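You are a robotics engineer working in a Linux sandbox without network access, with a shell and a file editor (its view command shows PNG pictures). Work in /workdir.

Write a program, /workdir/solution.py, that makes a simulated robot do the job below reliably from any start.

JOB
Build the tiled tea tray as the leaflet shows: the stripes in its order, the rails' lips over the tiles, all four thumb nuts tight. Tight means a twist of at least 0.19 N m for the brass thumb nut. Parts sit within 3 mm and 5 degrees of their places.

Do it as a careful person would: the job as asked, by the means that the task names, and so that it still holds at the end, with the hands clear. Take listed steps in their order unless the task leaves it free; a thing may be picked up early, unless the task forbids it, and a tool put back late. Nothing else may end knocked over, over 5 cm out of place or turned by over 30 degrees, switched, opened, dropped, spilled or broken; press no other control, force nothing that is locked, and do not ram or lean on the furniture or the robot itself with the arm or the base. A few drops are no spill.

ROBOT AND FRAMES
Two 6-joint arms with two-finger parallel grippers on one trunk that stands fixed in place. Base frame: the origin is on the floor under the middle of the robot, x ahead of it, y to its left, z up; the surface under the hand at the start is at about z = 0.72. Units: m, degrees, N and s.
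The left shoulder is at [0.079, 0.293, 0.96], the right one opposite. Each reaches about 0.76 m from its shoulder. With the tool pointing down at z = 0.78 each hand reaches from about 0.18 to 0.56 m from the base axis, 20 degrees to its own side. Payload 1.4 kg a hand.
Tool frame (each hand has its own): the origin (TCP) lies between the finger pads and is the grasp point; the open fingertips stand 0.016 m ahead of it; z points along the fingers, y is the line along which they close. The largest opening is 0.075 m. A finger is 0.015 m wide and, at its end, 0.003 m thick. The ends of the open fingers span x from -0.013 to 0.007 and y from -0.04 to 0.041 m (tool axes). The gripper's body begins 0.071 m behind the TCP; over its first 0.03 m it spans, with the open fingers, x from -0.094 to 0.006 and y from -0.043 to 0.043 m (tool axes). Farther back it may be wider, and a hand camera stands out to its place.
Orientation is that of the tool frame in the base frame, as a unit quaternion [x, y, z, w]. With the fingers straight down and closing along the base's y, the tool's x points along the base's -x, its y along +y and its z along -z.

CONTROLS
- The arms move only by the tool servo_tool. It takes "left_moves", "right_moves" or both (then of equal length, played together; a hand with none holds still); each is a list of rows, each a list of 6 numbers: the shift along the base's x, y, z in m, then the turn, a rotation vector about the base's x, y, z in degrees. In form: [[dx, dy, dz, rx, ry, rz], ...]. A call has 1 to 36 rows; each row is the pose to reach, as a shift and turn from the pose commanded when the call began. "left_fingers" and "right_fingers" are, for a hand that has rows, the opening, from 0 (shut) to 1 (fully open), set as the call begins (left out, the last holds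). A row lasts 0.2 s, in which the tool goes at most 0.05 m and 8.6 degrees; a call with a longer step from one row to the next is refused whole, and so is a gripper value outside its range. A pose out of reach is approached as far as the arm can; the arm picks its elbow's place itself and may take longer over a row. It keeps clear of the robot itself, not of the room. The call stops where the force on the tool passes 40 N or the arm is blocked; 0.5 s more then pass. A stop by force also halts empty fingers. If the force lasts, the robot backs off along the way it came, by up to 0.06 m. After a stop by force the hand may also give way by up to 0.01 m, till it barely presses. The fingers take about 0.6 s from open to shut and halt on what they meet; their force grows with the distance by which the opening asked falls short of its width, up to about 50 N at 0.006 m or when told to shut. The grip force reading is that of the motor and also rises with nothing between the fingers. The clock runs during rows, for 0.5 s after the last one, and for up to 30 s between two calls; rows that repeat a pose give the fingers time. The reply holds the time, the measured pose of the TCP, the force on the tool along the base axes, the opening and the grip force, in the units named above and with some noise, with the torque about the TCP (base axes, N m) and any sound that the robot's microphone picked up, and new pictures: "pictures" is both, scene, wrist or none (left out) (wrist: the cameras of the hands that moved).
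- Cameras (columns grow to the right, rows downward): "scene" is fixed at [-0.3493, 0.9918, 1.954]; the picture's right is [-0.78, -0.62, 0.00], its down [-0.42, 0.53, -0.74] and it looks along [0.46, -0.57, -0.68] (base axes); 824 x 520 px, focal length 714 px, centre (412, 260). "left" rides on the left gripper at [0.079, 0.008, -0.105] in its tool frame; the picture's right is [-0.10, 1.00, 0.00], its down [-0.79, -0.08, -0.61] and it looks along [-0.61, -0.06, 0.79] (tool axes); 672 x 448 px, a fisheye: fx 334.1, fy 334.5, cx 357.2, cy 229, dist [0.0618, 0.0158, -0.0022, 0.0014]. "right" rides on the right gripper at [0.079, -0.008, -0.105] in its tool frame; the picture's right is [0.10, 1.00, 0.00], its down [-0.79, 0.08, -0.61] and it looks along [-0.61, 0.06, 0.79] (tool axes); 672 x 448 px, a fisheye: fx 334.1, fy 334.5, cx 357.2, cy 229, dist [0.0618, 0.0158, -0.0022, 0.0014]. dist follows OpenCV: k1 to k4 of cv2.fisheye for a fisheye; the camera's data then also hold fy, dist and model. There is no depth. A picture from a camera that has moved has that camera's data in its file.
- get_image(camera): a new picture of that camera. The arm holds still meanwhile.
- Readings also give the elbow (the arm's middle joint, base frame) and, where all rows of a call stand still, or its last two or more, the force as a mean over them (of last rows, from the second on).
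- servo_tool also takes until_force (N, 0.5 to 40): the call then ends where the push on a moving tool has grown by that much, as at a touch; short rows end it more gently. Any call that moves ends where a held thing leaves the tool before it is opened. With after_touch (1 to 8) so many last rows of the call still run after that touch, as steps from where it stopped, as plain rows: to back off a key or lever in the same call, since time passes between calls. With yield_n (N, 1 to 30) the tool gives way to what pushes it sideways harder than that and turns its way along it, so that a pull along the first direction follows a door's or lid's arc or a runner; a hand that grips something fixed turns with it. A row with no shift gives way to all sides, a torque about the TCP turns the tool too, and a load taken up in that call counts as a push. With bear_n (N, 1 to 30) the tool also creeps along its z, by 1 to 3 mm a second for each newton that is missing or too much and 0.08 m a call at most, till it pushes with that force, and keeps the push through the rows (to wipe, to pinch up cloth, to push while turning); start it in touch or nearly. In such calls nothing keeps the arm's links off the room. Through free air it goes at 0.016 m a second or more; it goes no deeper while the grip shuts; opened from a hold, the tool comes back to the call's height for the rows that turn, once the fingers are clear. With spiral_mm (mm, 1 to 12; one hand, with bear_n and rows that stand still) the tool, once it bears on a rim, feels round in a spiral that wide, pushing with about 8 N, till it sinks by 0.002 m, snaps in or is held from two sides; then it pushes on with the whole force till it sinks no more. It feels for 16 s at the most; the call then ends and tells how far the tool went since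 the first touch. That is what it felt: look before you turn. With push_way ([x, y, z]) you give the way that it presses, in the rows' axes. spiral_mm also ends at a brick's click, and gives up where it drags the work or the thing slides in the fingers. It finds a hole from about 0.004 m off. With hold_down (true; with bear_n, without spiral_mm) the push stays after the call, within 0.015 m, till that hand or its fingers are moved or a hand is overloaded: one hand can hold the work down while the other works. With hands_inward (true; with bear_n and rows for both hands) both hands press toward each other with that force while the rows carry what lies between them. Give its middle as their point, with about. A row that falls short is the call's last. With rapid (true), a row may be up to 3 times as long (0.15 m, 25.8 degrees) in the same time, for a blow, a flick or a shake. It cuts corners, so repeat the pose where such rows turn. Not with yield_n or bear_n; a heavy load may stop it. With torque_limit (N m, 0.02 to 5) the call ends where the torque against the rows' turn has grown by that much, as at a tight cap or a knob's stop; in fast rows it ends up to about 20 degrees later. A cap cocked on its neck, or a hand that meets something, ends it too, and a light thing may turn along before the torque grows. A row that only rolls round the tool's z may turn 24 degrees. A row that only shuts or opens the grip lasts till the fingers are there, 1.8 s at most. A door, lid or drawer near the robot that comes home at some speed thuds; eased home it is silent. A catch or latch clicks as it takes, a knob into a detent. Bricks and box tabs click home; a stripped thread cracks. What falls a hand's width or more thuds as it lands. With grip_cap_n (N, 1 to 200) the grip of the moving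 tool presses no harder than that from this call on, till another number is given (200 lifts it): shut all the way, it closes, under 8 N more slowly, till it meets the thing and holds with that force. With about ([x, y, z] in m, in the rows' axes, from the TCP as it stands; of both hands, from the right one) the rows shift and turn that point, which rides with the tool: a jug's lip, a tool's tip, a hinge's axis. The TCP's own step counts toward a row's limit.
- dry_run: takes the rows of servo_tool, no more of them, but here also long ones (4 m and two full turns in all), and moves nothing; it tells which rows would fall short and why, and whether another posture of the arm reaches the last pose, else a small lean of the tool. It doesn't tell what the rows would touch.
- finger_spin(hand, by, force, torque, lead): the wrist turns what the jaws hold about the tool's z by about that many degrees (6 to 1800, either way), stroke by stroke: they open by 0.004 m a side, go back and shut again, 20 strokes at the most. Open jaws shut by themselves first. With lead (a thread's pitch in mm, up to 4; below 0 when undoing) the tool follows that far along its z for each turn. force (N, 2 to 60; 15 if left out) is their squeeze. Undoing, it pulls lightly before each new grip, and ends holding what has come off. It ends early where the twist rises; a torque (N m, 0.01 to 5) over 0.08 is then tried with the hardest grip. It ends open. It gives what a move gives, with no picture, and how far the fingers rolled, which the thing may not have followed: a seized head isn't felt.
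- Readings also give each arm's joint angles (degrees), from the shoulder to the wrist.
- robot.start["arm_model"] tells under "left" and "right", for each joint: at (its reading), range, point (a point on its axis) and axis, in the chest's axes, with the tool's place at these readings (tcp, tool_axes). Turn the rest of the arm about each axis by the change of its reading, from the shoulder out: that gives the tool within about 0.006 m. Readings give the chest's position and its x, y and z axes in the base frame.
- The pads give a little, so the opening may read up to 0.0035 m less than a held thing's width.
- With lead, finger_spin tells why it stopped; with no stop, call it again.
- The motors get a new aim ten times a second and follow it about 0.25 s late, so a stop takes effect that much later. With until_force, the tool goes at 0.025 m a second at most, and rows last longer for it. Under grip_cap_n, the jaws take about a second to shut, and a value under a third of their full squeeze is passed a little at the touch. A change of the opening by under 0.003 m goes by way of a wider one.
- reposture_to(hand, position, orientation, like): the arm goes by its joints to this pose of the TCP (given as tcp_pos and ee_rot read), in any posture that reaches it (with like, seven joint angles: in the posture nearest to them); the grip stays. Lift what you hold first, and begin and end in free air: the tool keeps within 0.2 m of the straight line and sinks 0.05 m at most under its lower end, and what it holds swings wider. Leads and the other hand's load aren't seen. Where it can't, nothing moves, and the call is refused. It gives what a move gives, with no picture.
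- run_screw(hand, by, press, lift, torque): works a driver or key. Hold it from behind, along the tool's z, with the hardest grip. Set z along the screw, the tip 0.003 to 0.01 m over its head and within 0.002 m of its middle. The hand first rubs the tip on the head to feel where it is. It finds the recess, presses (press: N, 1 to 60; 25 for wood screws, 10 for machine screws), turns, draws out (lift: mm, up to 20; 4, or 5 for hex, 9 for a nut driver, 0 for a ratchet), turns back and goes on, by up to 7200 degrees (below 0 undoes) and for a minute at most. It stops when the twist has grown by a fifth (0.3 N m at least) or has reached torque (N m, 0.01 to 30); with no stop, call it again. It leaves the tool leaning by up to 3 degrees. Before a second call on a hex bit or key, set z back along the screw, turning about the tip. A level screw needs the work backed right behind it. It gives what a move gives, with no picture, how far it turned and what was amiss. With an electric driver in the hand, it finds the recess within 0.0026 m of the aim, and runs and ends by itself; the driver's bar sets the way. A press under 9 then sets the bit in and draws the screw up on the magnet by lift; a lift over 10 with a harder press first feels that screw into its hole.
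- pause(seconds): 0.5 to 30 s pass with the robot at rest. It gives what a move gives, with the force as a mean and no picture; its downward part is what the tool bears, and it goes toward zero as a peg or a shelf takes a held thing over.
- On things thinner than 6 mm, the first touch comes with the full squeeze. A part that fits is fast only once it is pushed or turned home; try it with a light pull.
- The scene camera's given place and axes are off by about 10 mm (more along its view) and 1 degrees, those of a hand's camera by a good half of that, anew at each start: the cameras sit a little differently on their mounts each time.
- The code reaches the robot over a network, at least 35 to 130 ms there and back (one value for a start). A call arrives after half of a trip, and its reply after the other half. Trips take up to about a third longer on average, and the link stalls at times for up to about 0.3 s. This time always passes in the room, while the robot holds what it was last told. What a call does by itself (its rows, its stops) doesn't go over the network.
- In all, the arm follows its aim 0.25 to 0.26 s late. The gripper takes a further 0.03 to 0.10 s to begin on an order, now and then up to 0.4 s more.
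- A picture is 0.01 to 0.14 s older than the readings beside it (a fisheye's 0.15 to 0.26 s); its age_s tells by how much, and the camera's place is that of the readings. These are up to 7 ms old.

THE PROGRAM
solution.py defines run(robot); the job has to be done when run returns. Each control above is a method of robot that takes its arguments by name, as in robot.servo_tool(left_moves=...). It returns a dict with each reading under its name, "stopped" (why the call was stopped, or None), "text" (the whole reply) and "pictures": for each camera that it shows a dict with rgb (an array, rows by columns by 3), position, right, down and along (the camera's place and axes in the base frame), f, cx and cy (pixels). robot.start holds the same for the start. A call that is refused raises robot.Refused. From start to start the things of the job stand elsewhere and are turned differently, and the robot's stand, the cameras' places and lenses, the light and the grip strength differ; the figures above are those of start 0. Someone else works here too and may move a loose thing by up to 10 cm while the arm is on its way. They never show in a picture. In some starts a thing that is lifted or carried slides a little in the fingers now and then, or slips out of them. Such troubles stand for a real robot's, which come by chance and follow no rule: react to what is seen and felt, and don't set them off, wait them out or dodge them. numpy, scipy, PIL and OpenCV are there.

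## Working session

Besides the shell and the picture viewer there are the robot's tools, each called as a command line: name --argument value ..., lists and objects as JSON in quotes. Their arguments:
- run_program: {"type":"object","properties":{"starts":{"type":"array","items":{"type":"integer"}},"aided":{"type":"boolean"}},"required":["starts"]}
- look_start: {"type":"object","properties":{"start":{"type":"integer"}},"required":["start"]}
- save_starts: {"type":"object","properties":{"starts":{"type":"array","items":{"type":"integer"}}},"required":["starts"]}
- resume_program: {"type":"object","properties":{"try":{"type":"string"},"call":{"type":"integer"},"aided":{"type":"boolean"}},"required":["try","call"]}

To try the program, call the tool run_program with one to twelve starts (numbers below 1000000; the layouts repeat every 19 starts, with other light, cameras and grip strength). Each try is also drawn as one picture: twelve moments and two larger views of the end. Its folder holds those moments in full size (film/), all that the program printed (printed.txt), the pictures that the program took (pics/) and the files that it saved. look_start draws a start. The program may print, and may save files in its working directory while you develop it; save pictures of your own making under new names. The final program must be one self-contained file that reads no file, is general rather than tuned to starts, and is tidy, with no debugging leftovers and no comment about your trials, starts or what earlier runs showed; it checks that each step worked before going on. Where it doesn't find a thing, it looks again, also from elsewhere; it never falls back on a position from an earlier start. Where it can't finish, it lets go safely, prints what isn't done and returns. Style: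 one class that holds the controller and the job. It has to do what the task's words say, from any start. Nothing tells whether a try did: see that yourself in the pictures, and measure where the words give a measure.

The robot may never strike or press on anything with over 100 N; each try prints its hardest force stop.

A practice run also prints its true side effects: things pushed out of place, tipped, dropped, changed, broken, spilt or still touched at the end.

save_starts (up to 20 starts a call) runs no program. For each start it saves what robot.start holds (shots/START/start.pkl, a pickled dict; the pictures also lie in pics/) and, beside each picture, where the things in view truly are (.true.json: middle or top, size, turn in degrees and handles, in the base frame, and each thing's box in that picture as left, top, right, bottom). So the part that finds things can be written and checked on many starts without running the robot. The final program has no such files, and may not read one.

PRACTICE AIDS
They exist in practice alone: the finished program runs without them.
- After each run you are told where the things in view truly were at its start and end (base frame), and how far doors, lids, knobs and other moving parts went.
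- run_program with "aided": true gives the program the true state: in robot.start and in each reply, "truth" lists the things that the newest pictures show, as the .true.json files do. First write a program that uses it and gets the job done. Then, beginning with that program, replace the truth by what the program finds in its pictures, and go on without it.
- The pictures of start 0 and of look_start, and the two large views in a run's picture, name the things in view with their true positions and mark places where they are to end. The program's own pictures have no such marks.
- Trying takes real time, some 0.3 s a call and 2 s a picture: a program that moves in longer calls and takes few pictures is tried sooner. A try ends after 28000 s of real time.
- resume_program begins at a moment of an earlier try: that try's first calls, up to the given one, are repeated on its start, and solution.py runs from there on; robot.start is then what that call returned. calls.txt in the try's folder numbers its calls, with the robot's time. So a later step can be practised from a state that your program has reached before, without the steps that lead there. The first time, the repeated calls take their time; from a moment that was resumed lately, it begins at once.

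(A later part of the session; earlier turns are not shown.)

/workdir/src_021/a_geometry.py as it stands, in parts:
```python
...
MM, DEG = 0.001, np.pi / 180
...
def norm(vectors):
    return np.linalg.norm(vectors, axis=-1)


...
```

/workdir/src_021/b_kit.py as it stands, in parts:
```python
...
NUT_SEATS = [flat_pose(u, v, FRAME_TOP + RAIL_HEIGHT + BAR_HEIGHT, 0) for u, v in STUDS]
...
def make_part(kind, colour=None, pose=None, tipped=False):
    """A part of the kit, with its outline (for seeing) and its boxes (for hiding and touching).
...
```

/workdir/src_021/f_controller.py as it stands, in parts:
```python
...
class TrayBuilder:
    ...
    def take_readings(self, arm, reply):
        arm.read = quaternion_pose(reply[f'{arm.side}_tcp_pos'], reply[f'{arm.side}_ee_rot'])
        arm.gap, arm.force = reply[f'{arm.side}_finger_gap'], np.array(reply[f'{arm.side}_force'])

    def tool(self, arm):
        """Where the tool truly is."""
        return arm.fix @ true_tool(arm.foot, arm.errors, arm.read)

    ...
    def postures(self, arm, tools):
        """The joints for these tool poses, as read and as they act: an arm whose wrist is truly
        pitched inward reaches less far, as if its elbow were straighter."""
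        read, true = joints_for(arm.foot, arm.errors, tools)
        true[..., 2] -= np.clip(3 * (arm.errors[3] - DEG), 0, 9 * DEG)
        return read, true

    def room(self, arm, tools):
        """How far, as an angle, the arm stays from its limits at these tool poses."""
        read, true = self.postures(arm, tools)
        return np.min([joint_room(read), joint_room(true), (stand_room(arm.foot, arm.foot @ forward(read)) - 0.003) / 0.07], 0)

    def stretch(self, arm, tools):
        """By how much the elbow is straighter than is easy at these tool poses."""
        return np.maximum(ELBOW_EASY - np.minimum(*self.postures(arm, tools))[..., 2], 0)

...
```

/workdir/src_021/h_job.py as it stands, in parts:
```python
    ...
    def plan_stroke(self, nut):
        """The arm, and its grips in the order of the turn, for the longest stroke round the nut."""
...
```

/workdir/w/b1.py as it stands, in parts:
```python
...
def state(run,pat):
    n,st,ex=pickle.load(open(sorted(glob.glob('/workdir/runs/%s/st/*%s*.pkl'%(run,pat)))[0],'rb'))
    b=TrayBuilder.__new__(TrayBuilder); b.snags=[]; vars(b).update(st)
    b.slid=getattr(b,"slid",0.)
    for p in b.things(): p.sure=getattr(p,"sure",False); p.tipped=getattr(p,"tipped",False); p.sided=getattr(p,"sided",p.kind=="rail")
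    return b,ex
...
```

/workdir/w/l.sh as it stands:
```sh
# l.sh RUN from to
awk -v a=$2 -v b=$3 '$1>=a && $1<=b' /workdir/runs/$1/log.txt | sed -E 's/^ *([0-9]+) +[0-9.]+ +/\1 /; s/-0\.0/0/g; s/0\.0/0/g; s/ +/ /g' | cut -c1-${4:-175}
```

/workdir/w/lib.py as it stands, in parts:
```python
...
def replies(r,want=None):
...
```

View /workdir/runs/021_start143/film.png

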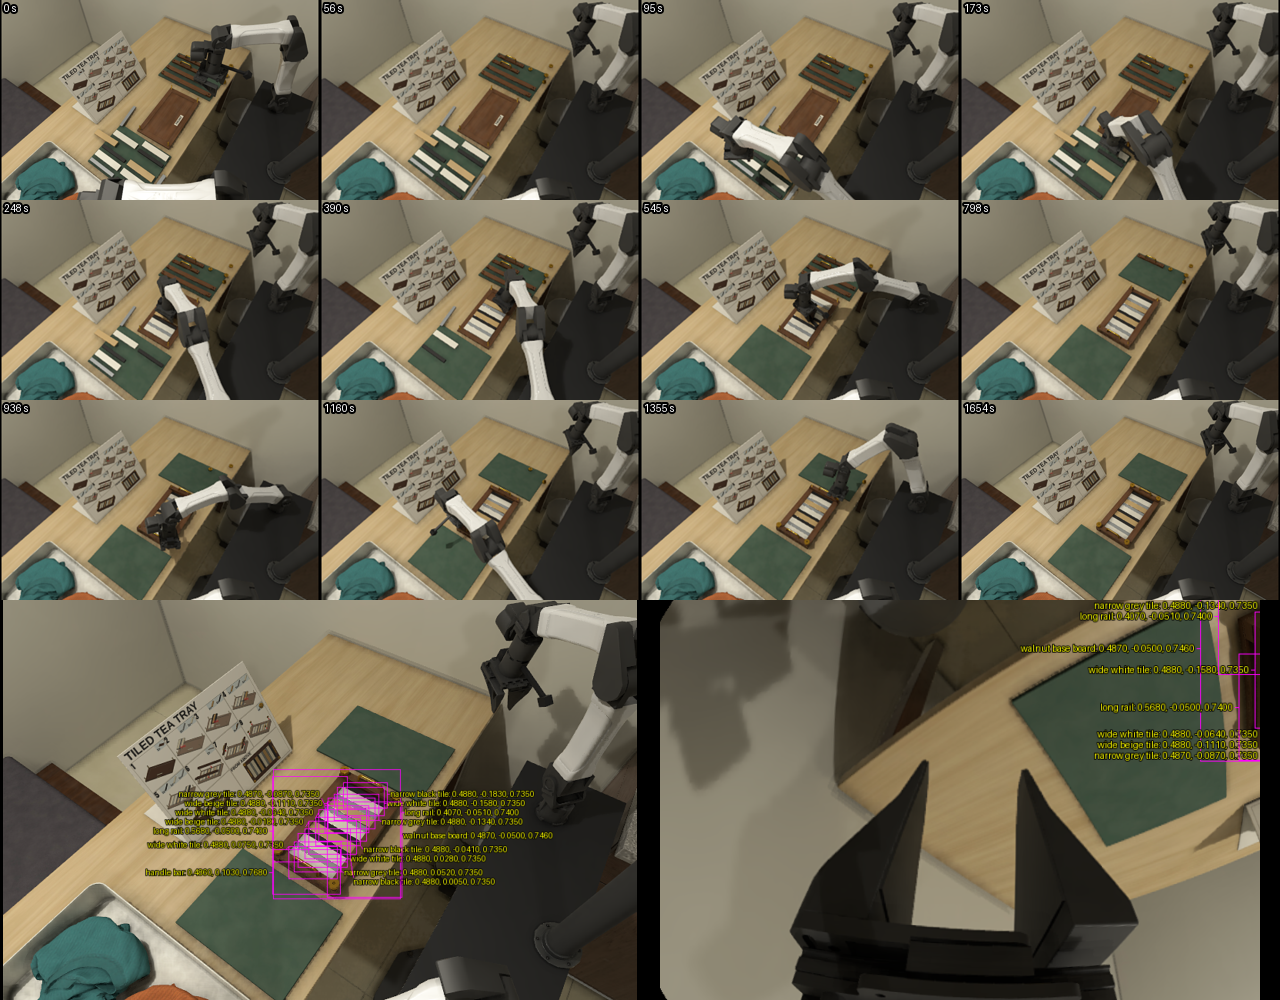

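```bash
cd /workdir; bash w/l.sh 021_start143 496 510 200; grep -E "^ *50[345] " runs/021_start143/calls.txt | cut -c1-300; sed -n 1135p runs/021_start143/log.txt
```

```text
496 . l [574.3 97.2 794.3 -33.9] lag [3.8 -0.3 3.0 1.0 -0.8 0.6] F [-6.5 0.2 -0.4] Mz 09 G 33 gap 24.4 
497 . l [574.5 97.1 794.4 -39.8] lag [3.4 -1.1 3.1 0.8 -0.8 0.6] F [-3.2 0 0.1] Mz 0.12 G 33 gap 24.4 
498 . l [574.9 97.1 794.0 -45.8] lag [3.2 -1.8 2.7 0.9 -0.8 0.7] F [-7.2 0.7 -0.3] Mz 0.11 G 33 gap 24.4 
499 . l [575.2 97.0 793.7 -51.4] lag [2.7 -2.4 2.4 0.6 -0.7 0.9] F [-12.9 1.3 -0.6] Mz 0.22 G 33 gap 24.4 
500 . l [576.3 96.0 793.5 -57.9] lag [3.0 -3.9 2.2 0.3 -0.8 0.3] F [-9.2 0.6 -0.3] Mz 04 G 31 gap 23.8 
500 TWIST idle 05 [0 -2.0 1.0 1.0 5.0 4.0 7.0 6.0 17.0 -1.0]
501 . l [577.9 97.2 795.3 -57.9] lag [4.6 -2.7 4.0 0.2 -0.9 0.4] F [-4.3 1.4 0] Mz 02 G 0 gap 33.9 
502 . l [588.6 87.1 806.5 49.3] lag [18.5 -1.3 15.0 1.1 -3.5 0.4] F [2.8 -0.2 6.2] Mz 02 G 0 gap 33.8 PIC 
502 wide register 0.29 0.41
502 wide register 0.29 0.44
502 wide register 0.29 0.44
502 wide register 0.29 0.57
502 board slid [6.4 -4.5 0 0 0 -0.3]
502 look [0.2 0.2 -3.6 0.3 0.1 -0.4] fix [-0.6 0 -8.2 0.9 1.1 -0.3] share 0.29
502 NUT 0.73 [-0.1 0.1 1.4]
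503 . l [606.2 82.4 823.2 -110] lag [26.8 -12.9 28.9 -3.5 -7.5 -0.6] F [-2.4 1.2 20.1] Mz 04 G 0 gap 17.7 
504 . l [616.3 70.5 839.8 -113.0] lag [0 0 0 0 0 0] F [0 -0.1 0.3] Mz 04 G 0 gap 27.4 stopped in row 1 (left hand): the force on the tool passed its limit at 40 N (the readings are from after the stop
504 TROUBLE the left hand was stopped
505 . l [607.9 75.3 829.4 -111.5] lag [0 0 0 0 0 0] F [7.6 -3.5 -1.6] Mz 00 G 0 gap 26.1 stopped in row 1 (left hand): the force on the tool passed its limit at 40 N (the readings are from after the s
506 . l [600.1 79.5 853.3 -111.4] lag [1.6 0.1 0.2 0 -0.2 0.1] F [10.8 -3.1 -0.2] Mz 00 G 0 gap 26.1 
506 STROKE left 22 12
507 . l [577.2 91.6 808.2 -33.3] lag [2.7 -0.8 4.7 0.6 -0.5 -0.2] F [-0.1 0.8 1.6] Mz 04 G 0 gap 36.7 PIC 
507 board slid [-7.4 3.2 0 0 0 -0.1]
507 look [2.9 -2.2 0.6 -0.2 0.1 -0.2] fix [2.9 -2.2 0.6 -0.2 0.1 -0.2] share 0.69
507 NUT 0.83 [-0.6 0 0.3]
508 . l [565.3 96.7 785.6 -33.2] lag [-0.3 -0.1 -1.4 0.5 -0.2 -0.4] F [4.9 -2.2 -0.6] Mz 04 G 0 gap 36.7 
509 . l [566.8 89.9 786.3 28.7] lag [2.2 -0.9 0.5 0.5 -0.1 -0.1] F [-10.3 5.0 0.8] Mz 03 G 0 gap 33.9 PIC 
509 look [-0.3 -0.8 0.8 0.3 0.3 -0.4] fix [2.5 -2.9 1.4 0.1 0.4 -0.6] share 0.58
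509 NUT 0.74 [-0.3 0 1.3]
510 . l [571.6 99.9 785.6 -83.5] lag [1.8 -0.6 -0.2 0 -0.5 0.3] F [3.5 -0.9 0.4] Mz 05 G 11 gap 25.0 
503 1234.2 s servo_tool
504 1236.1 s servo_tool
505 1237.0 s servo_tool
 504 1236.1    . l [616.3 70.5 839.8 -113.0] lag [-0.0 0.0 0.0 0.0 0.0 0.0] F [0.0 -0.1 0.3] Mz -0.04 G 0 gap 27.4 stopped in row 1 (left hand): the force on the tool passed its limit at 40 N (the readings are from after the stop); the commanded pose is now the measured one OOR PIC 
```

```bash
cd /workdir; grep -E "STEP (19|2[01])|STROKE|SLID|PUSH rail| NUT |TROUBLE|TWIST|stud \[" runs/021_start153/log.txt | awk '$1>480' | sed 's/ NUT \([0-9.]*\) \[.* \(.*\)\]/ N \1@\2/' | awk '{ if ($3=="N") printf "%s ", $4; else {print ""; print} }' | grep -v '^$' | cut -c1-420
```

```text
 484 1014.0 NUT reference 2.79 [-1.1 1.3 2.8 0.0 0.1 -0.0]
 490 1022.4 STROKE right 15 17
0.70@6.2 0.58@6.2 0.60@5.8 0.59@5.4 0.58@5.0 0.58@4.5 0.59@4.1 0.60@3.6 0.60@3.1 0.59@2.7 0.61@2.1 0.57@1.7 0.64@1.2 0.59@1.0 0.62@0.9 
 525 1137.7 TWIST idle 0.03 [23.0 33.0]
0.77@0.6 
 527 1140.7 STEP 19 nut 2
 534 1159.5 NUT reference 0.77 [-1.9 0.2 0.8 0.3 0.2 0.5]
 539 1166.6 STROKE right 15 17
0.78@6.2 0.49@6.2 0.43@6.2 0.34@6.2 0.24@6.2 0.17@6.2 0.14@6.2 0.12@6.2 0.11@6.2 0.10@6.2 0.10@6.2 0.09@6.2 0.09@6.2 0.09@6.2 0.08@6.2 0.09@6.2 0.08@6.2 0.09@6.2 0.08@6.2 0.09@6.2 0.09@6.2 0.08@6.2 0.08@6.2 0.10@6.2 0.09@6.2 0.09@6.2 0.08@6.2 0.09@6.2 0.09@6.2 0.09@6.2 0.09@6.2 0.08@6.2 0.08@6.2 0.07@6.2 0.09@6.2 0.09@6.2 0.09@6.2 
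 613 1431.2 TROUBLE a nut does not get tight
 615 1434.1 STROKE right 15 17
0.79@0.6 0.45@0.6 0.45@0.6 0.45@0.6 
 629 1463.7 TWIST idle 0.03 [15.0 27.0 35.0]
0.78@0.8 
 631 1466.7 STEP 20 nut 3
 631 1466.7 STROKE right 15 0
 631 1466.7 PUSH rail right [224.1 -378.1 747.0] [0.7 -0.7 0.0] 27.00 cost 0.69
 645 1493.4 SLID 31.96 [373.9 -383.4 720.0 -130.6]
 645 1493.4 STROKE right 8 5
 645 1493.4 PUSH rail right [237.4 -398.1 747.0] [0.8 -0.7 0.0] 7.82 cost 0.56
 661 1520.5 SLID 36.48 [374.7 -383.4 720.0 -130.4]
 671 1541.8 NUT reference -1.19 [-1.0 0.2 -1.2 -0.0 0.5 0.3]
 675 1548.0 STROKE right 8 7
0.02@5.7 
 676 1550.8 TROUBLE a nut has left its stud
 680 1561.0    stud [153.0 -82.5] 0.54
 680 1561.0    stud [153.0 82.5] 0.04
 680 1561.0 STROKE right 8 7
0.04@0.0 0.09@0.0 0.14@0.0 0.10@0.0 0.14@0.0 0.11@0.0 
 705 1613.7 TWIST idle 0.03 [7.0 0.0 8.0 3.0 3.0 5.0 3.0 3.0 4.0 5.0]
0.12@0.0 0.10@0.0 0.15@0.0 0.12@0.0 
 727 1655.8 TWIST idle 0.03 [3.0 4.0 7.0 5.0 -1.0 -1.0 0.0 1.0 4.0 4.0]
0.11@0.0 0.07@0.0 0.13@0.0 0.15@0.0 
 749 1699.9 TWIST idle 0.03 [5.0 0.0 6.0 4.0 -1.0 -2.0 -1.0 0.0 0.0 3.0]
0.11@0.0 0.56@2.1 0.63@2.8 0.62@2.7 
 771 1741.8 TWIST idle 0.04 [-3.0 -3.0 -3.0 1.0 -2.0 0.0 0.0 -2.0 0.0 -6.0]
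0.65@2.6 0.64@2.4 0.65@2.3 0.59@2.1 0.66@2.0 0.66@1.7 0.57@1.5 0.63@1.5 
 801 1810.5 TWIST idle 0.03 [3.0 6.0 7.0 0.0 0.0 1.0 4.0 5.0 3.0 -1.0]
0.59@1.5 0.62@1.2 0.64@1.0 0.67@0.9 0.64@0.7 0.64@0.5 0.67@0.3 0.63@0.3 0.66@0.1 0.67@-0.1 0.65@-0.1 
 824 1883.0 TROUBLE a nut does not get tight
 826 1886.1 STROKE right 8 7
0.03@0.0 0.62@0.0 0.63@0.0 0.64@0.0 0.64@0.0 0.67@0.1 
 845 1930.5 TWIST idle 0.03 [13.0 20.0 26.0 36.0]
0.02@0.1 
 847 1933.5 STEP 21 nut 4
 849 1942.4    stud [153.0 82.5] 0.02
 865 1978.7 NUT reference 1.13 [-0.4 -0.6 1.1 0.3 -0.4 0.6]
 870 1986.0 STROKE right 15 17
0.79@6.1 0.66@5.8 0.68@5.4 0.72@5.1 0.70@4.8 0.71@4.3 0.71@3.8 0.66@3.5 0.68@3.0 0.70@2.6 0.73@2.3 0.70@1.7 0.69@1.4 0.74@1.0 0.73@0.9 0.77@0.8 0.72@0.8 0.72@0.9 
 911 2119.3 TWIST idle 0.03 [16.0 33.0]
0.89@0.8 
```

```bash
cd /workdir; bash w/l.sh 021_start143 466 495 150 | grep -v "wide reg" | cut -c1-130; cat w/v.py | head -40; python w/v.py 021_start153 542:250,60,220,220 546:250,60,220,220 676:250,60,220,220 683:250,60,220,220 752:250,60,220,220 756:250,60,220,220 -s 2 -c 3
```

```text
466 . l [561.2 91.1 790.9 48.7] lag [0.9 -1.7 0.3 0.2 -0.1 -0.1] F [-5.3 3.8 0.8] Mz 06 G 0 gap 33.2 PIC 
466 board slid [3.3 -2.9 0 0 0 -0.4]
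466 look [1.4 -1.8 -1.2 0.1 0.1 -0.4] fix [-0.7 0.3 -1.5 0.3 0.6 0.2] share 0.56
466 NUT 0.79 [0 0.1 4.8]
467 . l [568.8 102.6 789.5 -104.4] lag [1.5 0 -1.7 0.3 -0.1 0.2] F [-13.5 5.2 0.3] Mz 04 G 13 gap 25.1 
468 . l [561.6 91.9 792.2 48.6] lag [0.1 -0.4 0.6 0.1 0 -0.3] F [-6.2 4.1 0.3] Mz 05 G 0 gap 34.0 PIC 
468 look [0.4 -0.4 1.3 0 -0.1 0.1] fix [-0.3 -0.1 -0.2 0.3 0.5 0.3] share 0.56
468 NUT 0.77 [0.1 0.2 4.3]
469 . l [572.0 100.3 793.2 -105.6] lag [5.1 -2.6 3.8 -0.4 -1.7 -0.2] F [-9.3 2.2 3.1] Mz 05 G 14 gap 25.2 
470 . l [562.3 92.0 789.7 48.6] lag [1.2 -0.6 -0.2 0 -0.2 -0.3] F [-7.3 4.2 -0.7] Mz 01 G 0 gap 33.3 PIC 
470 look [-0.8 0.4 -0.4 0 0.2 0] fix [-1.1 0.3 -0.6 0.3 0.7 0.3] share 0.56
470 NUT 0.80 [0.1 0.2 4.0]
471 . l [568.2 101.6 789.4 -104.6] lag [0.5 -0.9 -0.1 -0.1 -0.4 0.2] F [-11.3 2.8 0] Mz 04 G 14 gap 24.6 
472 . l [562.9 91.2 789.3 48.7] lag [1.0 -1.0 -0.7 -0.2 -0.1 -0.2] F [-6.8 3.0 0.4] Mz 04 G 0 gap 33.6 PIC 
472 look [-0.4 0.1 -0.1 0 -0.1 0.1] fix [-1.5 0.3 -0.8 0.3 0.6 0.4] share 0.55
472 NUT 0.79 [0 0.2 3.5]
473 . l [575.4 99.3 794.9 -105.9] lag [7.3 -3.2 5.7 -0.8 -2.1 -0.2] F [-9.0 1.9 3.4] Mz 09 G 14 gap 25.0 
474 . l [563.2 91.0 789.6 48.5] lag [0.9 -1.2 -0.1 -0.2 -0.1 -0.3] F [-5.7 3.7 -0.1] Mz 02 G 0 gap 33.1 PIC 
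474 look [-1.0 0.8 -0.4 0 0.1 0] fix [-2.4 1.1 -1.2 0.3 0.7 0.4] share 0.56
474 NUT 0.80 [0 0.3 3.1]
475 . l [570.1 101.2 787.6 -104.9] lag [1.0 -0.5 -1.7 -0.2 -0.2 0.1] F [-7.7 2.3 -0.2] Mz 04 G 15 gap 25.4 
476 . l [563.7 90.8 789.6 48.5] lag [0.4 -0.6 -0.1 -0.1 -0.2 -0.4] F [-6.3 2.6 -0.4] Mz 03 G 0 gap 33.1 PIC 
476 look [0.1 -0.6 0.5 -0.1 -0.1 0.1] fix [-2.4 0.5 -0.6 0.2 0.6 0.5] share 0.58
476 NUT 0.78 [0.1 0.2 2.8]
477 . l [574.5 99.9 791.6 -105.6] lag [5.5 -2.3 3.2 -1.0 -1.4 -0.1] F [-8.6 3.6 4.4] Mz 04 G 15 gap 24.8 
478 . l [563.4 90.4 787.6 48.3] lag [0.2 -1.6 -1.2 0.1 0 -0.3] F [-7.9 3.9 0.5] Mz 00 G 0 gap 34.0 PIC 
478 look [-0.9 0.9 -0.3 0.1 0 0.2] fix [-3.3 1.5 -0.9 0.3 0.6 0.7] share 0.55
478 NUT 0.80 [0.1 0.2 2.5]
479 . l [585.1 95.7 800.1 -106.9] lag [15.1 -5.6 11.7 -1.6 -3.7 -0.1] F [-5.3 1.3 9.0] Mz 06 G 15 gap 25.7 
480 . l [577.6 91.1 796.6 49.3] lag [13.5 0.1 7.8 0.7 -3.4 0] F [-7.2 4.3 5.6] Mz 09 G 0 gap 33.4 PIC 
480 look [2.6 0.9 3.0 0.1 -0.6 0.2] fix [-0.5 2.5 2.0 0.3 -0.1 0.9] share 0.56
480 NUT 0.76 [0 0 1.7]
481 . l [580.2 90.6 809.0 -107.2] lag [13.0 -9.8 24.5 -3.0 -3.5 -0.2] F [-3.3 2.3 25.7] Mz 0.19 G 1 gap 18.1 
482 . l [578.5 89.0 796.1 49.6] lag [17.2 -1.1 11.1 0 -4.2 0.3] F [-6.4 3.4 9.1] Mz 07 G 0 gap 32.8 PIC 
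482 look [1.1 -0.3 0.5 0 -0.2 -0.1] fix [0.6 2.2 2.4 0.3 -0.3 0.9] share 0.58
482 NUT 0.76 [0 0.1 1.3]
483 . l [571.3 95.3 798.6 -106.1] lag [5.2 -5.3 15.0 -2.0 -1.5 -0.3] F [-5.1 1.8 16.8] Mz 08 G 0 gap 17.6 
484 . l [561.1 90.3 784.5 47.8] lag [0.9 -0.1 0.3 0.1 -0.3 -0.2] F [-8.8 4.2 0.3] Mz 01 G 0 gap 33.5 PIC 
484 board slid [3.0 -2.9 0 0 0 -0.8]
484 look [-1.5 -2.3 -3.5 0.1 0.9 -0.5] fix [-0.9 -0.3 -1.1 0.4 0.6 0.3] share 0.53
484 NUT 0.78 [0.1 0.2 1.8]
485 . l [576.0 101.5 788.3 -102.3] lag [0 0 0 0 0 0] F [10.1 -1.9 -3.3] Mz 05 G 14 gap 25.4 stopped in row 12 (left hand): the tor
486 . l [566.7 89.6 790.1 47.7] lag [2.6 -0.9 1.7 0.5 0.5 -0.2] F [-4.9 2.4 -1.7] Mz 01 G 0 gap 33.4 PIC 
486 board slid [7.1 -2.4 0 0 0 -0.7]
486 look [-0.2 0.2 -2.9 0.2 0.4 -0.3] fix [-1.1 0 -4.1 0.6 1.0 0] share 0.26
486 NUT 0.83 [0.1 0.1 1.6]
487 . l [570 92.4 795.1 6.9] lag [0.9 0.4 2.0 1.6 0.5 0.2] F [-2.1 0.6 -1.3] Mz 02 G 0 gap 33.5 
488 . l [571.0 92.5 793.1 7.5] lag [2.5 0.9 1.8 1.8 0.4 0.2] F [5.2 -1.8 -0.4] Mz 01 G 0 gap 33.5 
489 . l [571.0 93.0 793.5 1.6] lag [2.5 0.5 2.2 1.7 0 0.3] F [-1.9 0.5 -0.6] Mz 05 G 0 gap 33.5 
490 . l [572.1 94.8 794.8 1.4] lag [3.6 2.3 3.5 2.2 0 0.3] F [-5.1 2.8 0] Mz 00 G 32 gap 24.2 
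491 . l [572.7 96.0 794.8 -4.5] lag [4.1 2.7 3.5 2.5 -0.3 0.6] F [4.0 -1.6 0.4] Mz 05 G 32 gap 24.2 
492 . l [573.1 96.5 794.8 -10.5] lag [4.3 2.3 3.5 2.0 -0.4 0.4] F [-1.8 0.6 0.3] Mz 03 G 32 gap 24.3 
493 . l [573.5 97.0 794.9 -16.1] lag [4.4 1.9 3.6 1.9 -0.7 0.8] F [3.2 -1.5 0.6] Mz 06 G 32 gap 24.3 
494 . l [573.7 97.0 794.8 -22.0] lag [4.2 1.1 3.5 1.9 -0.7 0.8] F [-5.6 2.2 0.3] Mz 06 G 32 gap 24.3 
495 . l [574.0 97.3 794.6 -28.1] lag [4.0 0.6 3.3 1.6 -1.0 0.6] F [-6.1 1.0 -0.4] Mz 0.10 G 32 gap 24.3 
"python w/v.py run call[:x0,y0,w,h] ... [-s scale] [-n]  -> w/a.png"
from lib import *
def looks(run):
    out={}; f=open(rundir(run)+'/looks.pkl','rb')
    while True:
        try: r=pickle.load(f); out[r[0]]=r
        except EOFError: return out
def look_view(run,n,R=None,L=None):
    R=R or replies(run,[n]); L=L or looks(run)
    _,side,pose,wood,tool,gap,things=L[n]
    view=make_view(R[n][2]['pictures'][side],pose,wood); mask_hand(view,tool,gap)
    return view,[make_part(*t) for t in things],tool
if __name__=='__main__':
    a=sys.argv[1:]; scale=1.4; plain='-n' in a; cols=2
    if plain: a.remove('-n')
    if '-s' in a: i=a.index('-s'); scale=float(a[i+1]); del a[i:i+2]
    if '-c' in a: i=a.index('-c'); cols=int(a[i+1]); del a[i:i+2]
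    ims=[]; run=None
    for c in a:
        if 'start' in c: run=c; continue
        n=int(c.split(':')[0]); R=replies(run,range(n,n+6)); n=next(k for k in range(n,n+6) if R[k][2]['pictures']); L=looks(run) if os.path.exists(rundir(run)+'/looks.pkl') else {}
        if n in L:
            view,parts,tool=look_view(run,n,R,L); im=draw(view,[] if plain else parts,scale,mask=False,gain=120)
        else: im=cv2.resize(list(R[n][2]['pictures'].values())[0]['rgb'][...,::-1],None,fx=scale,fy=scale,interpolation=cv2.INTER_CUBIC)
        if ':' in c:
            x,y,w,h=[int(int(v)*scale) for v in c.split(':')[1].split(',')]; im=im[y:y+h,x:x+w]
        im=np.ascontiguousarray(im); cv2.putText(im,str(n),(5,20),0,.7,(255,0,255),2); ims.append(im)
    cv2.imwrite('w/a.png',mont(ims,min(cols,len(ims))))
```

View /workdir/w/a.png

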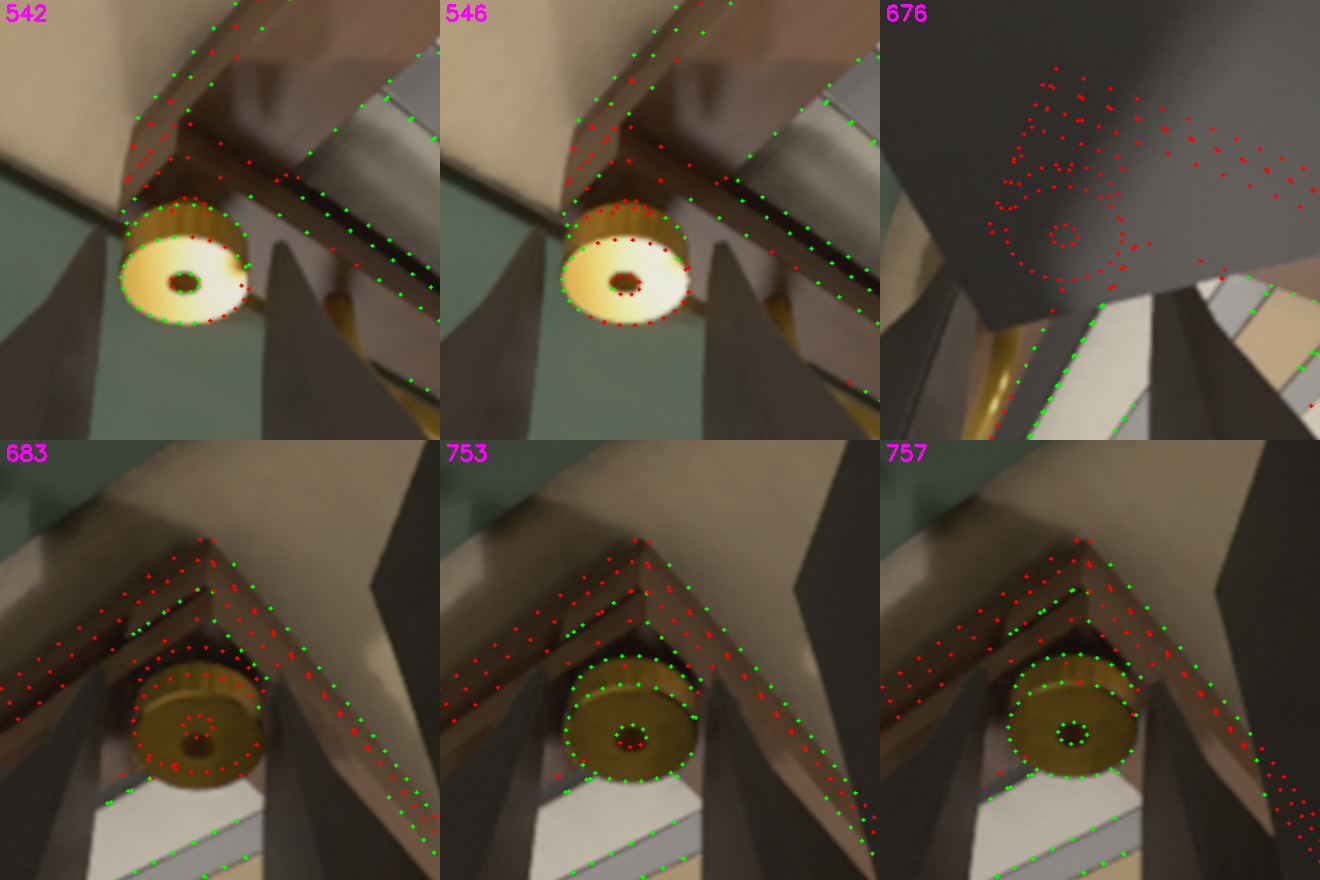

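```bash
cd /workdir/w; grep -n "ELBOW_EASY\|JOINT_LOW =" ../src/d_arm.py; cat > d4.py <<'E'
from b1 import *
import re
rows=[]
for d in sorted(glob.glob('/workdir/runs/0[12][019]_*')):
    run=os.path.basename(d)
    if run[:3] not in ('019','020','021'): continue
    L=open(d+'/log.txt').read()
    for k in (19,21):
        try: b,_=state(run,'step%d'%k)
        except IndexError: continue
        nut=make_part('nut',pose=b.board.pose@NUT_SEATS[k-18]); nut.place=NUT_SEATS[k-18]
        arm,grips=b.plan_stroke(nut)
        if not len(grips): continue
        st=b.stretch(arm,nut.pose@grips)/DEG
        seg=L.split('STEP %d '%k)[1].split('STEP')[0]
        if ' NUT 0' not in seg: continue
        seg=seg.split(' NUT 0',1)[1]
        lags=np.array([[float(x) for x in m.split()] for m in re.findall(r'lag \[(.*?)\]',seg)])
        if not len(lags): continue
        tilt=np.arccos(-grips[0][2,2])/DEG
        rows.append((st.max(),run,k,round(tilt),len(grips),st[[0,len(st)//2,-1]].round(1),lags[:,2].max(),np.percentile(norm(lags[:,:3]),90).round(1)))
for r in sorted(rows,key=lambda r:-r[0])[:32]: print(*r[1:])
E
OMP_NUM_THREADS=1 python d4.py
```

```text
8:JOINT_LOW = np.array([-120, -12, 27, -60, -60, -113]) * DEG
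10:ELBOW_EASY = 40 * DEG  # with a straighter elbow, the hand sags for some seconds after a move
021_start143 19 22 16 [0.  0.  6.8] 28.9 11.0
021_start149 19 22 11 [6.6 0.  4.7] 1.1 2.8
019_start122 21 22 11 [3.7 0.  4.1] 3.7 3.2
019_start119 21 15 17 [2. 0. 2.] 2.7 2.0
020_start138 21 15 17 [1.1 0.  1.9] 1.4 1.7
019_start119 19 15 17 [0. 0. 0.] 1.9 1.7
019_start120 19 15 17 [0. 0. 0.] 1.7 2.4
019_start120 21 15 17 [0. 0. 0.] 2.0 1.8
019_start121 19 15 17 [0. 0. 0.] 1.9 2.2
019_start121 21 15 17 [0. 0. 0.] 2.0 3.5
019_start122 19 15 17 [0. 0. 0.] 1.3 1.9
019_start123 19 15 17 [0. 0. 0.] 1.5 2.1
019_start123 21 15 17 [0. 0. 0.] 0.9 2.8
019_start125 19 15 17 [0. 0. 0.] 1.9 2.1
019_start125 21 15 17 [0. 0. 0.] 1.4 2.7
019_start126 19 15 17 [0. 0. 0.] 0.9 1.6
019_start126 21 15 17 [0. 0. 0.] 1.6 2.8
019_start127 19 15 17 [0. 0. 0.] 2.0 2.5
019_start127 21 15 17 [0. 0. 0.] 1.8 2.0
019_start128 19 15 17 [0. 0. 0.] 2.6 1.6
019_start128 21 15 17 [0. 0. 0.] 2.3 2.2
019_start134 19 15 17 [0. 0. 0.] 1.4 2.0
020_start131 19 15 17 [0. 0. 0.] 1.3 2.3
020_start131 21 15 17 [0. 0. 0.] 1.6 2.7
020_start132 19 15 17 [0. 0. 0.] 1.6 2.2
020_start132 21 15 17 [0. 0. 0.] 1.2 1.5
020_start133 19 15 17 [0. 0. 0.] 1.1 2.0
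020_start133 21 15 17 [0. 0. 0.] 1.5 1.9
020_start135 19 15 17 [0. 0. 0.] 1.2 1.8
020_start135 21 15 17 [0. 0. 0.] 0.1 3.1
020_start136 19 15 17 [0. 0. 0.] 1.5 1.6
020_start136 21 15 17 [0. 0. 0.] 2.3 2.5
```

```bash
cd /workdir; for x in 142:377 144:123 151:234 143:587; do r=${x%:*}; n=${x#*:}; bash w/l.sh 021_start$r $((n-2)) $((n+1)) 165; echo; done; grep -E "PECK rail|line_up" runs/021_start153/log.txt | awk '$1>330 && $1<420' | cut -c1-120 | tail -32
```

```text
375 . r [339.0 -460.1 745.2 -13.8] lag [-0.9 -0.3 0 0 -0.4 -0.1] F [0.6 -0.3 0.6] Mz 03 G 58 gap 24.9 
375 gripped nut gap 24.90 of 25.60
376 . r [339.0 -459.0 758.0 -13.8] lag [0 1.0 -2.2 0 0 0] F [1.0 0.2 -2.6] Mz 01 G 58 gap 24.9 
377 . r [360.4 118.3 813.9 1.4] lag [-0.9 0.6 -0.5 -0.1 0.1 0.1] F [-3.5 -4.3 0.3] Mz 02 G 58 gap 24.9 PIC 
377 look [-1.5 -0.6 0.3 -0.1 0.3 0.3] fix [-1.5 -0.6 0.3 -0.1 0.3 0.3] share 0.77 held 0.36 [-2.0 0.8 21.2] [-1.8 -2.5 -14.9]
377 TROUBLE a place is out of the right hand's reach
378 . r [360.5 118.3 813.9 1.4] lag [-0.8 0.6 -0.5 -0.1 0.1 0.1] F [-3.3 -4.1 -1.3] Mz 02 G 58 gap 24.9 

121 . l [394.3 -104.0 763.0 -2.2] lag [-5.2 0.4 1.2 -0.4 -0.5 -0.5] F [-7.8 -2.8 7.6] Mz 01 G 55 gap 15.0 OOR PIC 
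121 firm [0 0 0 0.1 -0.1 -0.1] fix [-3.2 -3.0 1.2 -0.1 0.2 -0.5] share 0.68 held 0.56 [-26.3 -0.5 19.8] [-0.1 -10 -0.1]
121 line_up [-6.6 0.3 1.6 -0.3 -0.9 -0.9]
122 . l [394.5 -103.8 763.1 -2.2] lag [-10.4 1.1 2.9 -0.8 -1.1 -1.1] F [-9.6 -0.9 8.1] Mz 05 G 54 gap 15.0 OOR PIC 
122 firm [-0.1 0 0 -0.1 0.1 0] fix [-3.3 -3.0 1.2 -0.2 0.4 -0.5] share 0.68 held 0.53 [-25.9 -0.5 19.0] [-0.1 -10.1 -0.3]
122 line_up [-7.1 0.5 2.4 -0.5 -0.5 -0.7]
122 insert [-7.1 0.5 1.5 -0.5 -1.4 -0.7] [-6.8 4.0]
123 . l [401.6 -101.4 760.4 -1.7] lag [-3.3 3.5 0.2 -0.4 -2.4 -0.6] F [-1.0 -2.7 5.7] Mz 03 G 0 gap 22.0 
123 TROUBLE a place is out of the left hand's reach
124 . l [403.6 -103.9 760.5 -1.4] lag [-1.3 1.0 0.3 -1.0 -3.0 -0.3] F [-5.0 0.9 5.2] Mz 05 G 0 gap 29.9 

232 . l [340.4 -123.7 760.5 1.9] lag [-6.4 -1.8 -2.6 -2.0 -2.3 0] F [1.4 -3.9 -0.8] Mz 05 G 52 gap 15.0 OOR PIC 
232 firm [-0.4 0.5 -3.8 -0.1 0.8 -0.2] fix [-0.8 -3.7 -3.3 0.3 0.9 -0.3] share 0.49 held 0.47 [-34.0 -0.3 23.8] [0 -4.1 0.1]
232 line_up [-2.9 -4.7 -2.2 -1.7 -1.1 -0.1]
233 . l [338.7 -118.6 762.0 1.9] lag [-10.9 0.1 -3.2 -2.1 -2.1 0] F [-1.0 1.6 1.4] Mz 04 G 52 gap 15.0 OOR PIC 
233 firm [1.1 1.4 3.4 -0.1 -0.6 0.2] fix [0.4 -2.3 0.2 0.2 0.3 -0.1] share 0.67 held 0.56 [-33.7 -0.1 23.2] [0 -4.3 0.3]
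233 line_up [-4.2 2.1 2.7 -0.6 -0.5 -0.1]
233 insert [-4.2 2.1 3.3 -0.6 -0.2 -0.1] [-4.0 3.8]
234 . l [337.1 -115.7 762.8 1.8] lag [-12.5 3.0 -2.4 -1.3 -2.1 -0.1] F [-1.9 2.6 1.4] Mz 03 G 0 gap 22.1 
234 TROUBLE a place is out of the left hand's reach
235 . l [337.3 -115.8 762.9 1.8] lag [-12.3 2.9 -2.3 -1.3 -2.1 -0.1] F [-2.3 2.6 2.1] Mz 01 G 0 gap 30.1 

585 . r [344.8 -424.0 744.3 -74.7] lag [-2.5 2.3 2.7 0.2 0.6 0.9] F [-6.8 1.8 24.5] Mz 0.15 G 0 gap 36.6 
586 . r [344.7 -424.8 743.8 -74.8] lag [-3.1 2.9 2.8 0.4 0.7 1.2] F [-7.2 2.5 25.9] Mz 0.16 G 0 gap 36.6 
587 . r [354.2 -423.1 745.0 -76.2] lag [6.4 4.6 4.0 1.1 -1.7 0.9] F [-3.3 2.0 18.5] Mz 0.12 G 54 gap 14.2 
587 gripped nut gap 14.20 of 25.60
587 TROUBLE the fingers missed the nut
588 . r [351.1 -424.2 744.4 -76.2] lag [3.3 3.5 3.4 1.0 -0.8 0.5] F [-4.5 2.9 22.4] Mz 05 G 0 gap 21.7 

 354  729.4 line_up [-0.6 -0.8 -0.4 0.1 -0.1 -0.0]
 356  732.8 PECK rail aim [-1.9 -0.8 0.2] at [-1.8 -0.7 1.8 -0.2 -0.1 0.3] ends [1.4 2.2] [False False]
 357  734.3 line_up [-0.2 8.4 -2.4 -0.2 -0.3 0.2]
 359  736.4 line_up [0.5 -3.1 -2.4 0.3 -0.3 0.0]
 360  737.5 line_up [1.8 -5.3 -1.8 -0.3 -0.6 -0.0]
 361  738.6 line_up [2.4 -2.2 0.2 -0.4 -0.4 -0.1]
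 362  739.7 line_up [1.7 -1.6 -0.4 -0.6 -0.3 -0.1]
 363  740.8 line_up [0.3 -0.3 -0.3 -0.1 -0.1 -0.2]
 365  744.2 PECK rail aim [2.6 0.7 -0.3] at [2.8 1.4 1.9 0.0 -0.1 -0.5] ends [1.6 2.2] [False False]
 367  746.8 line_up [2.9 2.3 -2.1 0.3 -0.2 -0.5]
 368  747.9 line_up [1.4 -3.8 -2.0 -0.6 -0.2 -0.0]
 369  749.0 line_up [-0.4 -1.6 -0.5 -0.7 -0.3 0.2]
 370  750.1 line_up [0.8 -1.9 -0.2 -0.2 -0.1 0.1]
 371  751.2 line_up [0.3 -0.6 -0.1 0.0 -0.1 0.1]
 373  754.3 PECK rail aim [0.4 -2.0 0.2] at [0.7 -1.8 1.6 -0.1 -0.3 0.3] ends [0.9 2.3] [False False]
 375  756.9 line_up [3.0 -2.9 -2.5 -0.5 -0.2 -0.0]
 376  758.0 line_up [2.5 -2.3 -2.4 -0.7 -0.3 -0.0]
 377  759.1 line_up [1.0 -0.8 -1.1 -0.1 -0.1 -0.0]
 378  760.2 line_up [0.3 0.0 -0.7 -0.0 -0.1 -0.0]
 380  763.5 PECK rail aim [-2.3 1.0 0.3] at [-2.7 1.6 1.8 0.2 -0.2 0.2] ends [1.4 2.3] [False False]
 381  765.1 line_up [-1.5 7.4 -2.2 0.4 -0.3 0.9]
 382  766.1 line_up [1.6 3.0 -2.4 0.2 -0.1 -0.4]
 383  767.2 line_up [2.2 -4.3 -1.1 -0.9 -0.6 -0.6]
 385  769.3 line_up [2.4 -9.3 -1.4 -0.6 -0.9 -0.4]
 386  770.4 line_up [1.2 -3.6 -0.1 -0.1 -0.2 0.2]
 387  771.5 line_up [0.3 0.6 0.5 0.0 -0.1 0.2]
 389  774.8 PECK rail aim [-1.0 0.9 -0.9] at [-0.2 1.7 1.2 0.1 -0.4 -0.6] ends [0.2 2.3] [False False]
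 412  830.2 line_up [-0.1 0.1 0.8 -0.3 -0.3 0.0]
 413  831.8 line_up [-0.0 -0.4 0.5 0.0 -0.2 0.2]
 414  832.9 line_up [0.7 -0.1 0.6 -0.1 0.1 0.1]
 415  835.2 PECK rail aim [-0.0 -0.0 -0.0] at [0.4 0.3 -8.5 -0.0 -0.1 -0.0] ends [-8.7 -8.3] [ True  True]
 416  837.5 PECK rail aim [-0.0 -0.0 -0.0] at [0.3 0.1 -21.0 0.1 0.1 -0.1] ends [-20.7 -21.4] [ True  True]
```

```bash
cd /workdir/w; cat > d5.py <<'E'
from b1 import *
for run,n,st in (('021_start144',121,'step1.'),('021_start151',232,'step1.')):
    R=replies(run,[]); r=R[n][2]
    print([l for l in r['text'].split('\n') if 'reach' in l], r['left_joint angles'])
    b,_=state(run,'step2'); arm=b.arms['left']; b.take_readings(arm,r); arm.fix=np.eye(4)
    print([x/DEG for x in b.postures(arm,b.tool(arm))], b.room(arm,b.tool(arm))/DEG)
E
OMP_NUM_THREADS=1 python d5.py; cd ..; grep -c OOR runs/02*/log.txt | tr '\n' ' '; bash w/l.sh 021_start144 104 120 150 | cut -c1-150;  sed -n 1,32p src/d_arm.py
```

```text
["left hand out of reach, approached as far as the arm can: row 1 (row 1: the arm can't take that pose from this posture; short by 0.005 m and 1.0 degrees)"] [47.7, 81.8, 0.0, 20.1, 73.1, 92.3, 45.4]
[array([-47.7 ,  82.15,  19.29,  73.52,   2.32,  45.3 ]), array([-46.65,  83.38,  19.26,  74.14,   2.7 ,  47.37])] -7.738008653591428
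["left hand out of reach, approached as far as the arm can: row 1 (row 1: the arm can't take that pose from this posture; short by 0.004 m and 1.0 degrees)"] [52.9, 80.6, 0.0, 23.5, 75.9, 91.3, 54.8]
[array([-52.86,  80.65,  23.37,  76.  ,   1.3 ,  54.81]), array([-52.33,  80.54,  23.26,  73.32,   0.29,  54.  ])] -3.7439676416608183
runs/020_start130/log.txt:0 runs/020_start131/log.txt:0 runs/020_start132/log.txt:0 runs/020_start133/log.txt:0 runs/020_start135/log.txt:0 runs/020_start136/log.txt:0 runs/020_start137/log.txt:0 runs/020_start138/log.txt:0 runs/020_start139/log.txt:0 runs/020_start140/log.txt:0 runs/020_start141/log.txt:0 runs/020_start951/log.txt:0 runs/021_start142/log.txt:0 runs/021_start143/log.txt:1 runs/021_start144/log.txt:3 runs/021_start145/log.txt:0 runs/021_start146/log.txt:0 runs/021_start147/log.txt:0 runs/021_start148/log.txt:0 runs/021_start149/log.txt:0 runs/021_start150/log.txt:0 runs/021_start151/log.txt:6 runs/021_start152/log.txt:0 runs/021_start153/log.txt:0 104 . l [391.7 -82.7 763.6 -1.9] lag [-2.7 -0.5 -0.5 0.1 0.3 -0.1] F [0.2 0.5 -1.0] Mz 03 G 0 gap 36.3 
105 . l [389.1 -79.7 787.4 -1.9] lag [-1.4 1.0 -2.2 0 0 0] F [0.1 -1.3 -2.0] Mz 01 G 0 gap 36.3 PIC 
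105 look [0.8 0.9 -0.7 0.1 0 0.1] fix [1.0 -0.2 -1.2 0 0.1 0] share 0.65 focus 0.87 [427.6 -70.9 730 1.2] tilt 00
105 TILE 4 merit 0.87 [0.5 0.2 0 0 0 0]
105 STEP 6 tile 6
106 . l [348.9 144.0 774.6 -1.5] lag [0.3 -1.4 -0.2 -0.2 -0.2 0] F [-0.3 0.8 2.3] Mz 03 G 0 gap 27.2 PIC 
106 look [0.9 0.1 0 -0.1 0.2 0.1] fix [0.9 0.1 0 -0.1 0.2 0.1] share 0.80 focus 0.56 [383.5 155.4 728.0 1.0] tilt 00
106 PLAN tile-black [383.5 155.4 728.0 1.0] left cost 0.93 off -34.41 rot [0 -16.0 0] spot None
107 . l [347.9 145.3 748.3 -2.0] lag [0.5 0.1 -0.4 -0.2 0 0.1] F [0 -0.5 1.5] Mz 04 G 0 gap 27.2 
108 . l [347.5 144.9 748.1 -2.0] lag [0.1 -0.3 -0.6 -0.2 0 0.1] F [0.6 0.5 2.1] Mz 00 G 55 gap 15.0 
108 gripped tile-black gap 15.00 of 16.00
109 . l [346.0 145.6 761.1 -1.9] lag [-1.5 0.5 -2.0 0.1 0.1 0.1] F [0.7 0.3 -2.1] Mz 02 G 55 gap 15.0 
110 . l [383.8 -110.8 782.4 -1.9] lag [-0.8 -0.3 0.9 0 0 -0.3] F [-3.1 2.9 -0.4] Mz 00 G 55 gap 15.0 PIC 
110 look [0.3 -0.8 0 0 0.2 -0.1] fix [0.3 -0.8 0 0 0.2 -0.1] share 0.68 held 0.50 [-29.6 0.2 22.3] [-0.1 -14.5 -0.7]
111 . l [388.9 -110.1 768.6 -2.1] lag [0 -0.3 0.5 0.1 -0.1 0.1] F [-4.5 4.4 -0.4] Mz 06 G 55 gap 15.0 PIC 
111 look [0.2 -0.3 -0.3 0 -0.1 -0.1] fix [0.5 -1.0 -0.2 0.1 0.1 -0.2] share 0.68 held 0.57 [-25.6 0.2 22.1] [-0.1 -13.5 -0.9]
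111 line_up [-3.4 -3.9 0.6 0.2 -1.5 0.3]
112 . l [390.7 -106.9 767.7 -2.4] lag [-1.3 -0.4 -0.2 0 0.1 -0.1] F [-4.5 4.9 -0.1] Mz 06 G 55 gap 15.0 PIC 
112 firm [-0.5 -0.3 0.1 0 0 0.2] fix [0 -1.3 -0.1 0 0.1 0] share 0.67 held 0.59 [-25.0 0.5 21.7] [-0.2 -13.5 -1.2]
112 line_up [-3.2 -1.4 -0.1 -0.1 0 0.4]
113 . l [391.3 -105.9 768.5 -2.5] lag [-3.2 -0.7 0.7 -0.3 0.6 0.1] F [-4.3 4.9 -0.2] Mz 01 G 55 gap 15.0 PIC 
113 firm [-0.3 -0.3 0.2 0 0.1 -0.2] fix [-0.3 -1.6 0 0 0.2 -0.2] share 0.65 held 0.56 [-24.3 0.6 21.1] [-0.2 -13.5 -1.4]
113 line_up [-4.0 -0.9 1.2 -0.3 0.6 0.2]
114 . l [392.0 -105.3 768.5 -3.0] lag [-5.4 -0.9 2.1 0 1.5 -0.1] F [-7.0 5.0 3.5] Mz 04 G 55 gap 15.0 PIC 
114 firm [-0.4 0 0.4 0 0.1 0] fix [-0.7 -1.6 0.5 0 0.3 -0.2] share 0.68 held 0.54 [-23.7 0.9 20.6] [-0.2 -13.7 -1.8]
114 line_up [-4.6 -0.4 1.9 0.2 1.3 0.3]
115 . l [392.1 -103.7 766.8 -3.3] lag [-8.4 0.2 2.7 0 2.0 -0.2] F [-10.4 6.3 5.0] Mz 04 G 55 gap 15.0 PIC 
115 firm [-0.5 -1.1 0.4 -0.2 -0.1 0.2] fix [-1.2 -2.7 0.8 -0.2 0.2 0] share 0.69 held 0.59 [-24.9 0.3 21.5] [-0.2 -13.2 -1.1]
115 line_up [-3.3 0.2 0.1 -0.1 0.3 -0.7]
116 . l [392.2 -104.2 767.1 -3.2] lag [-10.9 0.1 3.3 0.2 2.4 -0.6] F [-7.4 4.2 5.2] Mz 02 G 55 gap 15.0 PIC 
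116 firm [0 0.5 0.1 0.1 0.1 -0.2] fix [-1.2 -2.2 0.9 -0.2 0.3 -0.3] share 0.69 held 0.58 [-24.9 0.1 21.6] [-0.1 -13.1 -0.8]
116 line_up [-3.3 0.4 0.3 0.3 0.3 -1.0]
117 . l [392.0 -104.5 763.6 -2.5] lag [-13.7 0.3 4.7 0.2 2.7 -0.7] F [-1.4 -5.4 7.2] Mz 01 G 55 gap 15.0 
117 down [-8.6 0.9]
118 . l [392.2 -104.2 762.2 -2.5] lag [-16.2 0.9 5.3 0.2 3.1 -1.0] F [-11.2 3.5 7.9] Mz 05 G 55 gap 15.0 
118 down [-8.5 -0.6]
119 . l [394.2 -104.2 763.0 -2.4] lag [-24.7 0.6 6.1 0.1 4.8 -0.9] F [-9.7 -0.8 7.0] Mz 01 G 54 gap 15.0 PIC 
119 firm [-2.0 -0.7 0.3 0 0 -0.1] fix [-3.2 -2.9 1.2 -0.2 0.4 -0.4] share 0.69 held 0.56 [-26.7 -0.3 20.4] [-0.1 -10 -0.3]
119 line_up [-6.2 0.1 1.1 0 -1.2 -0.7]
120 . l [394.2 -104.1 762.9 -2.4] lag [0 0 0 0 0 0] F [-9.0 -0.4 8.4] Mz 04 G 55 gap 15.0 OOR PIC 
120 firm [0 0 0 0 0 0] fix [-3.2 -3.0 1.2 -0.2 0.4 -0.4] share 0.66 held 0.52 [-26.6 -0.3 20.2] [-0.1 -10 -0.2]
120 line_up [-6.3 0.1 1.3 0 -1.2 -0.8]

# ---------------------------------------------------------------- the arms
# Joints: azimuth, shoulder, elbow, wrist pitch, wrist lean and roll.  All of this takes stacks.

DOWN = np.diag([-1.0, 1.0, -1.0, 1.0])
SHOULDER_OUT, UPPER_ARM, FOREARM, ELBOW_STRAIGHT = 0.020, 0.264, 0.2522, 13.75 * DEG
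WRIST, HAND, TCP_ASIDE = 0.0739, 0.1665, 0.0442
JOINT_LOW = np.array([-120, -12, 27, -60, -60, -113]) * DEG
JOINT_HIGH = np.array([120, 105, 152, 82, 60, 113]) * DEG
ELBOW_EASY = 40 * DEG  # with a straighter elbow, the hand sags for some seconds after a move
# Spread of an arm's errors: joint offsets, wrist sag, pose of its foot and of its tool, arm sag.
ARM_ERRORS = np.r_[np.full(6, 3.5 * DEG), 0.5 * DEG, 0.3 * DEG, np.full(3, 0.01), np.full(3, 0.6 * DEG),
                   np.full(3, 0.002), np.full(3, 0.4 * DEG), np.full(2, 0.6 * DEG)]


def about(axis, angle):
    angle = np.asarray(angle, float)
    pose = np.tile(np.eye(4), angle.shape + (1, 1))
    i, j = (axis + 1) % 3, (axis + 2) % 3
    pose[..., i, i] = pose[..., j, j] = np.cos(angle)
    pose[..., j, i], pose[..., i, j] = np.sin(angle), -np.sin(angle)
    return pose


def tool_pose(position, yaw=0.0, tilt=0.0, lean=0.0):
    """Fingers down; tilt points them away from the camera, lean to one side."""
    return rigid(position) @ about(2, yaw) @ about(0, lean) @ about(1, -tilt) @ DOWN


def forward(joints):
    """The tool's pose in the frame of the arm's foot."""
    azimuth, shoulder, elbow, pitch, lean, roll = np.moveaxis(joints, -1, 0)
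```

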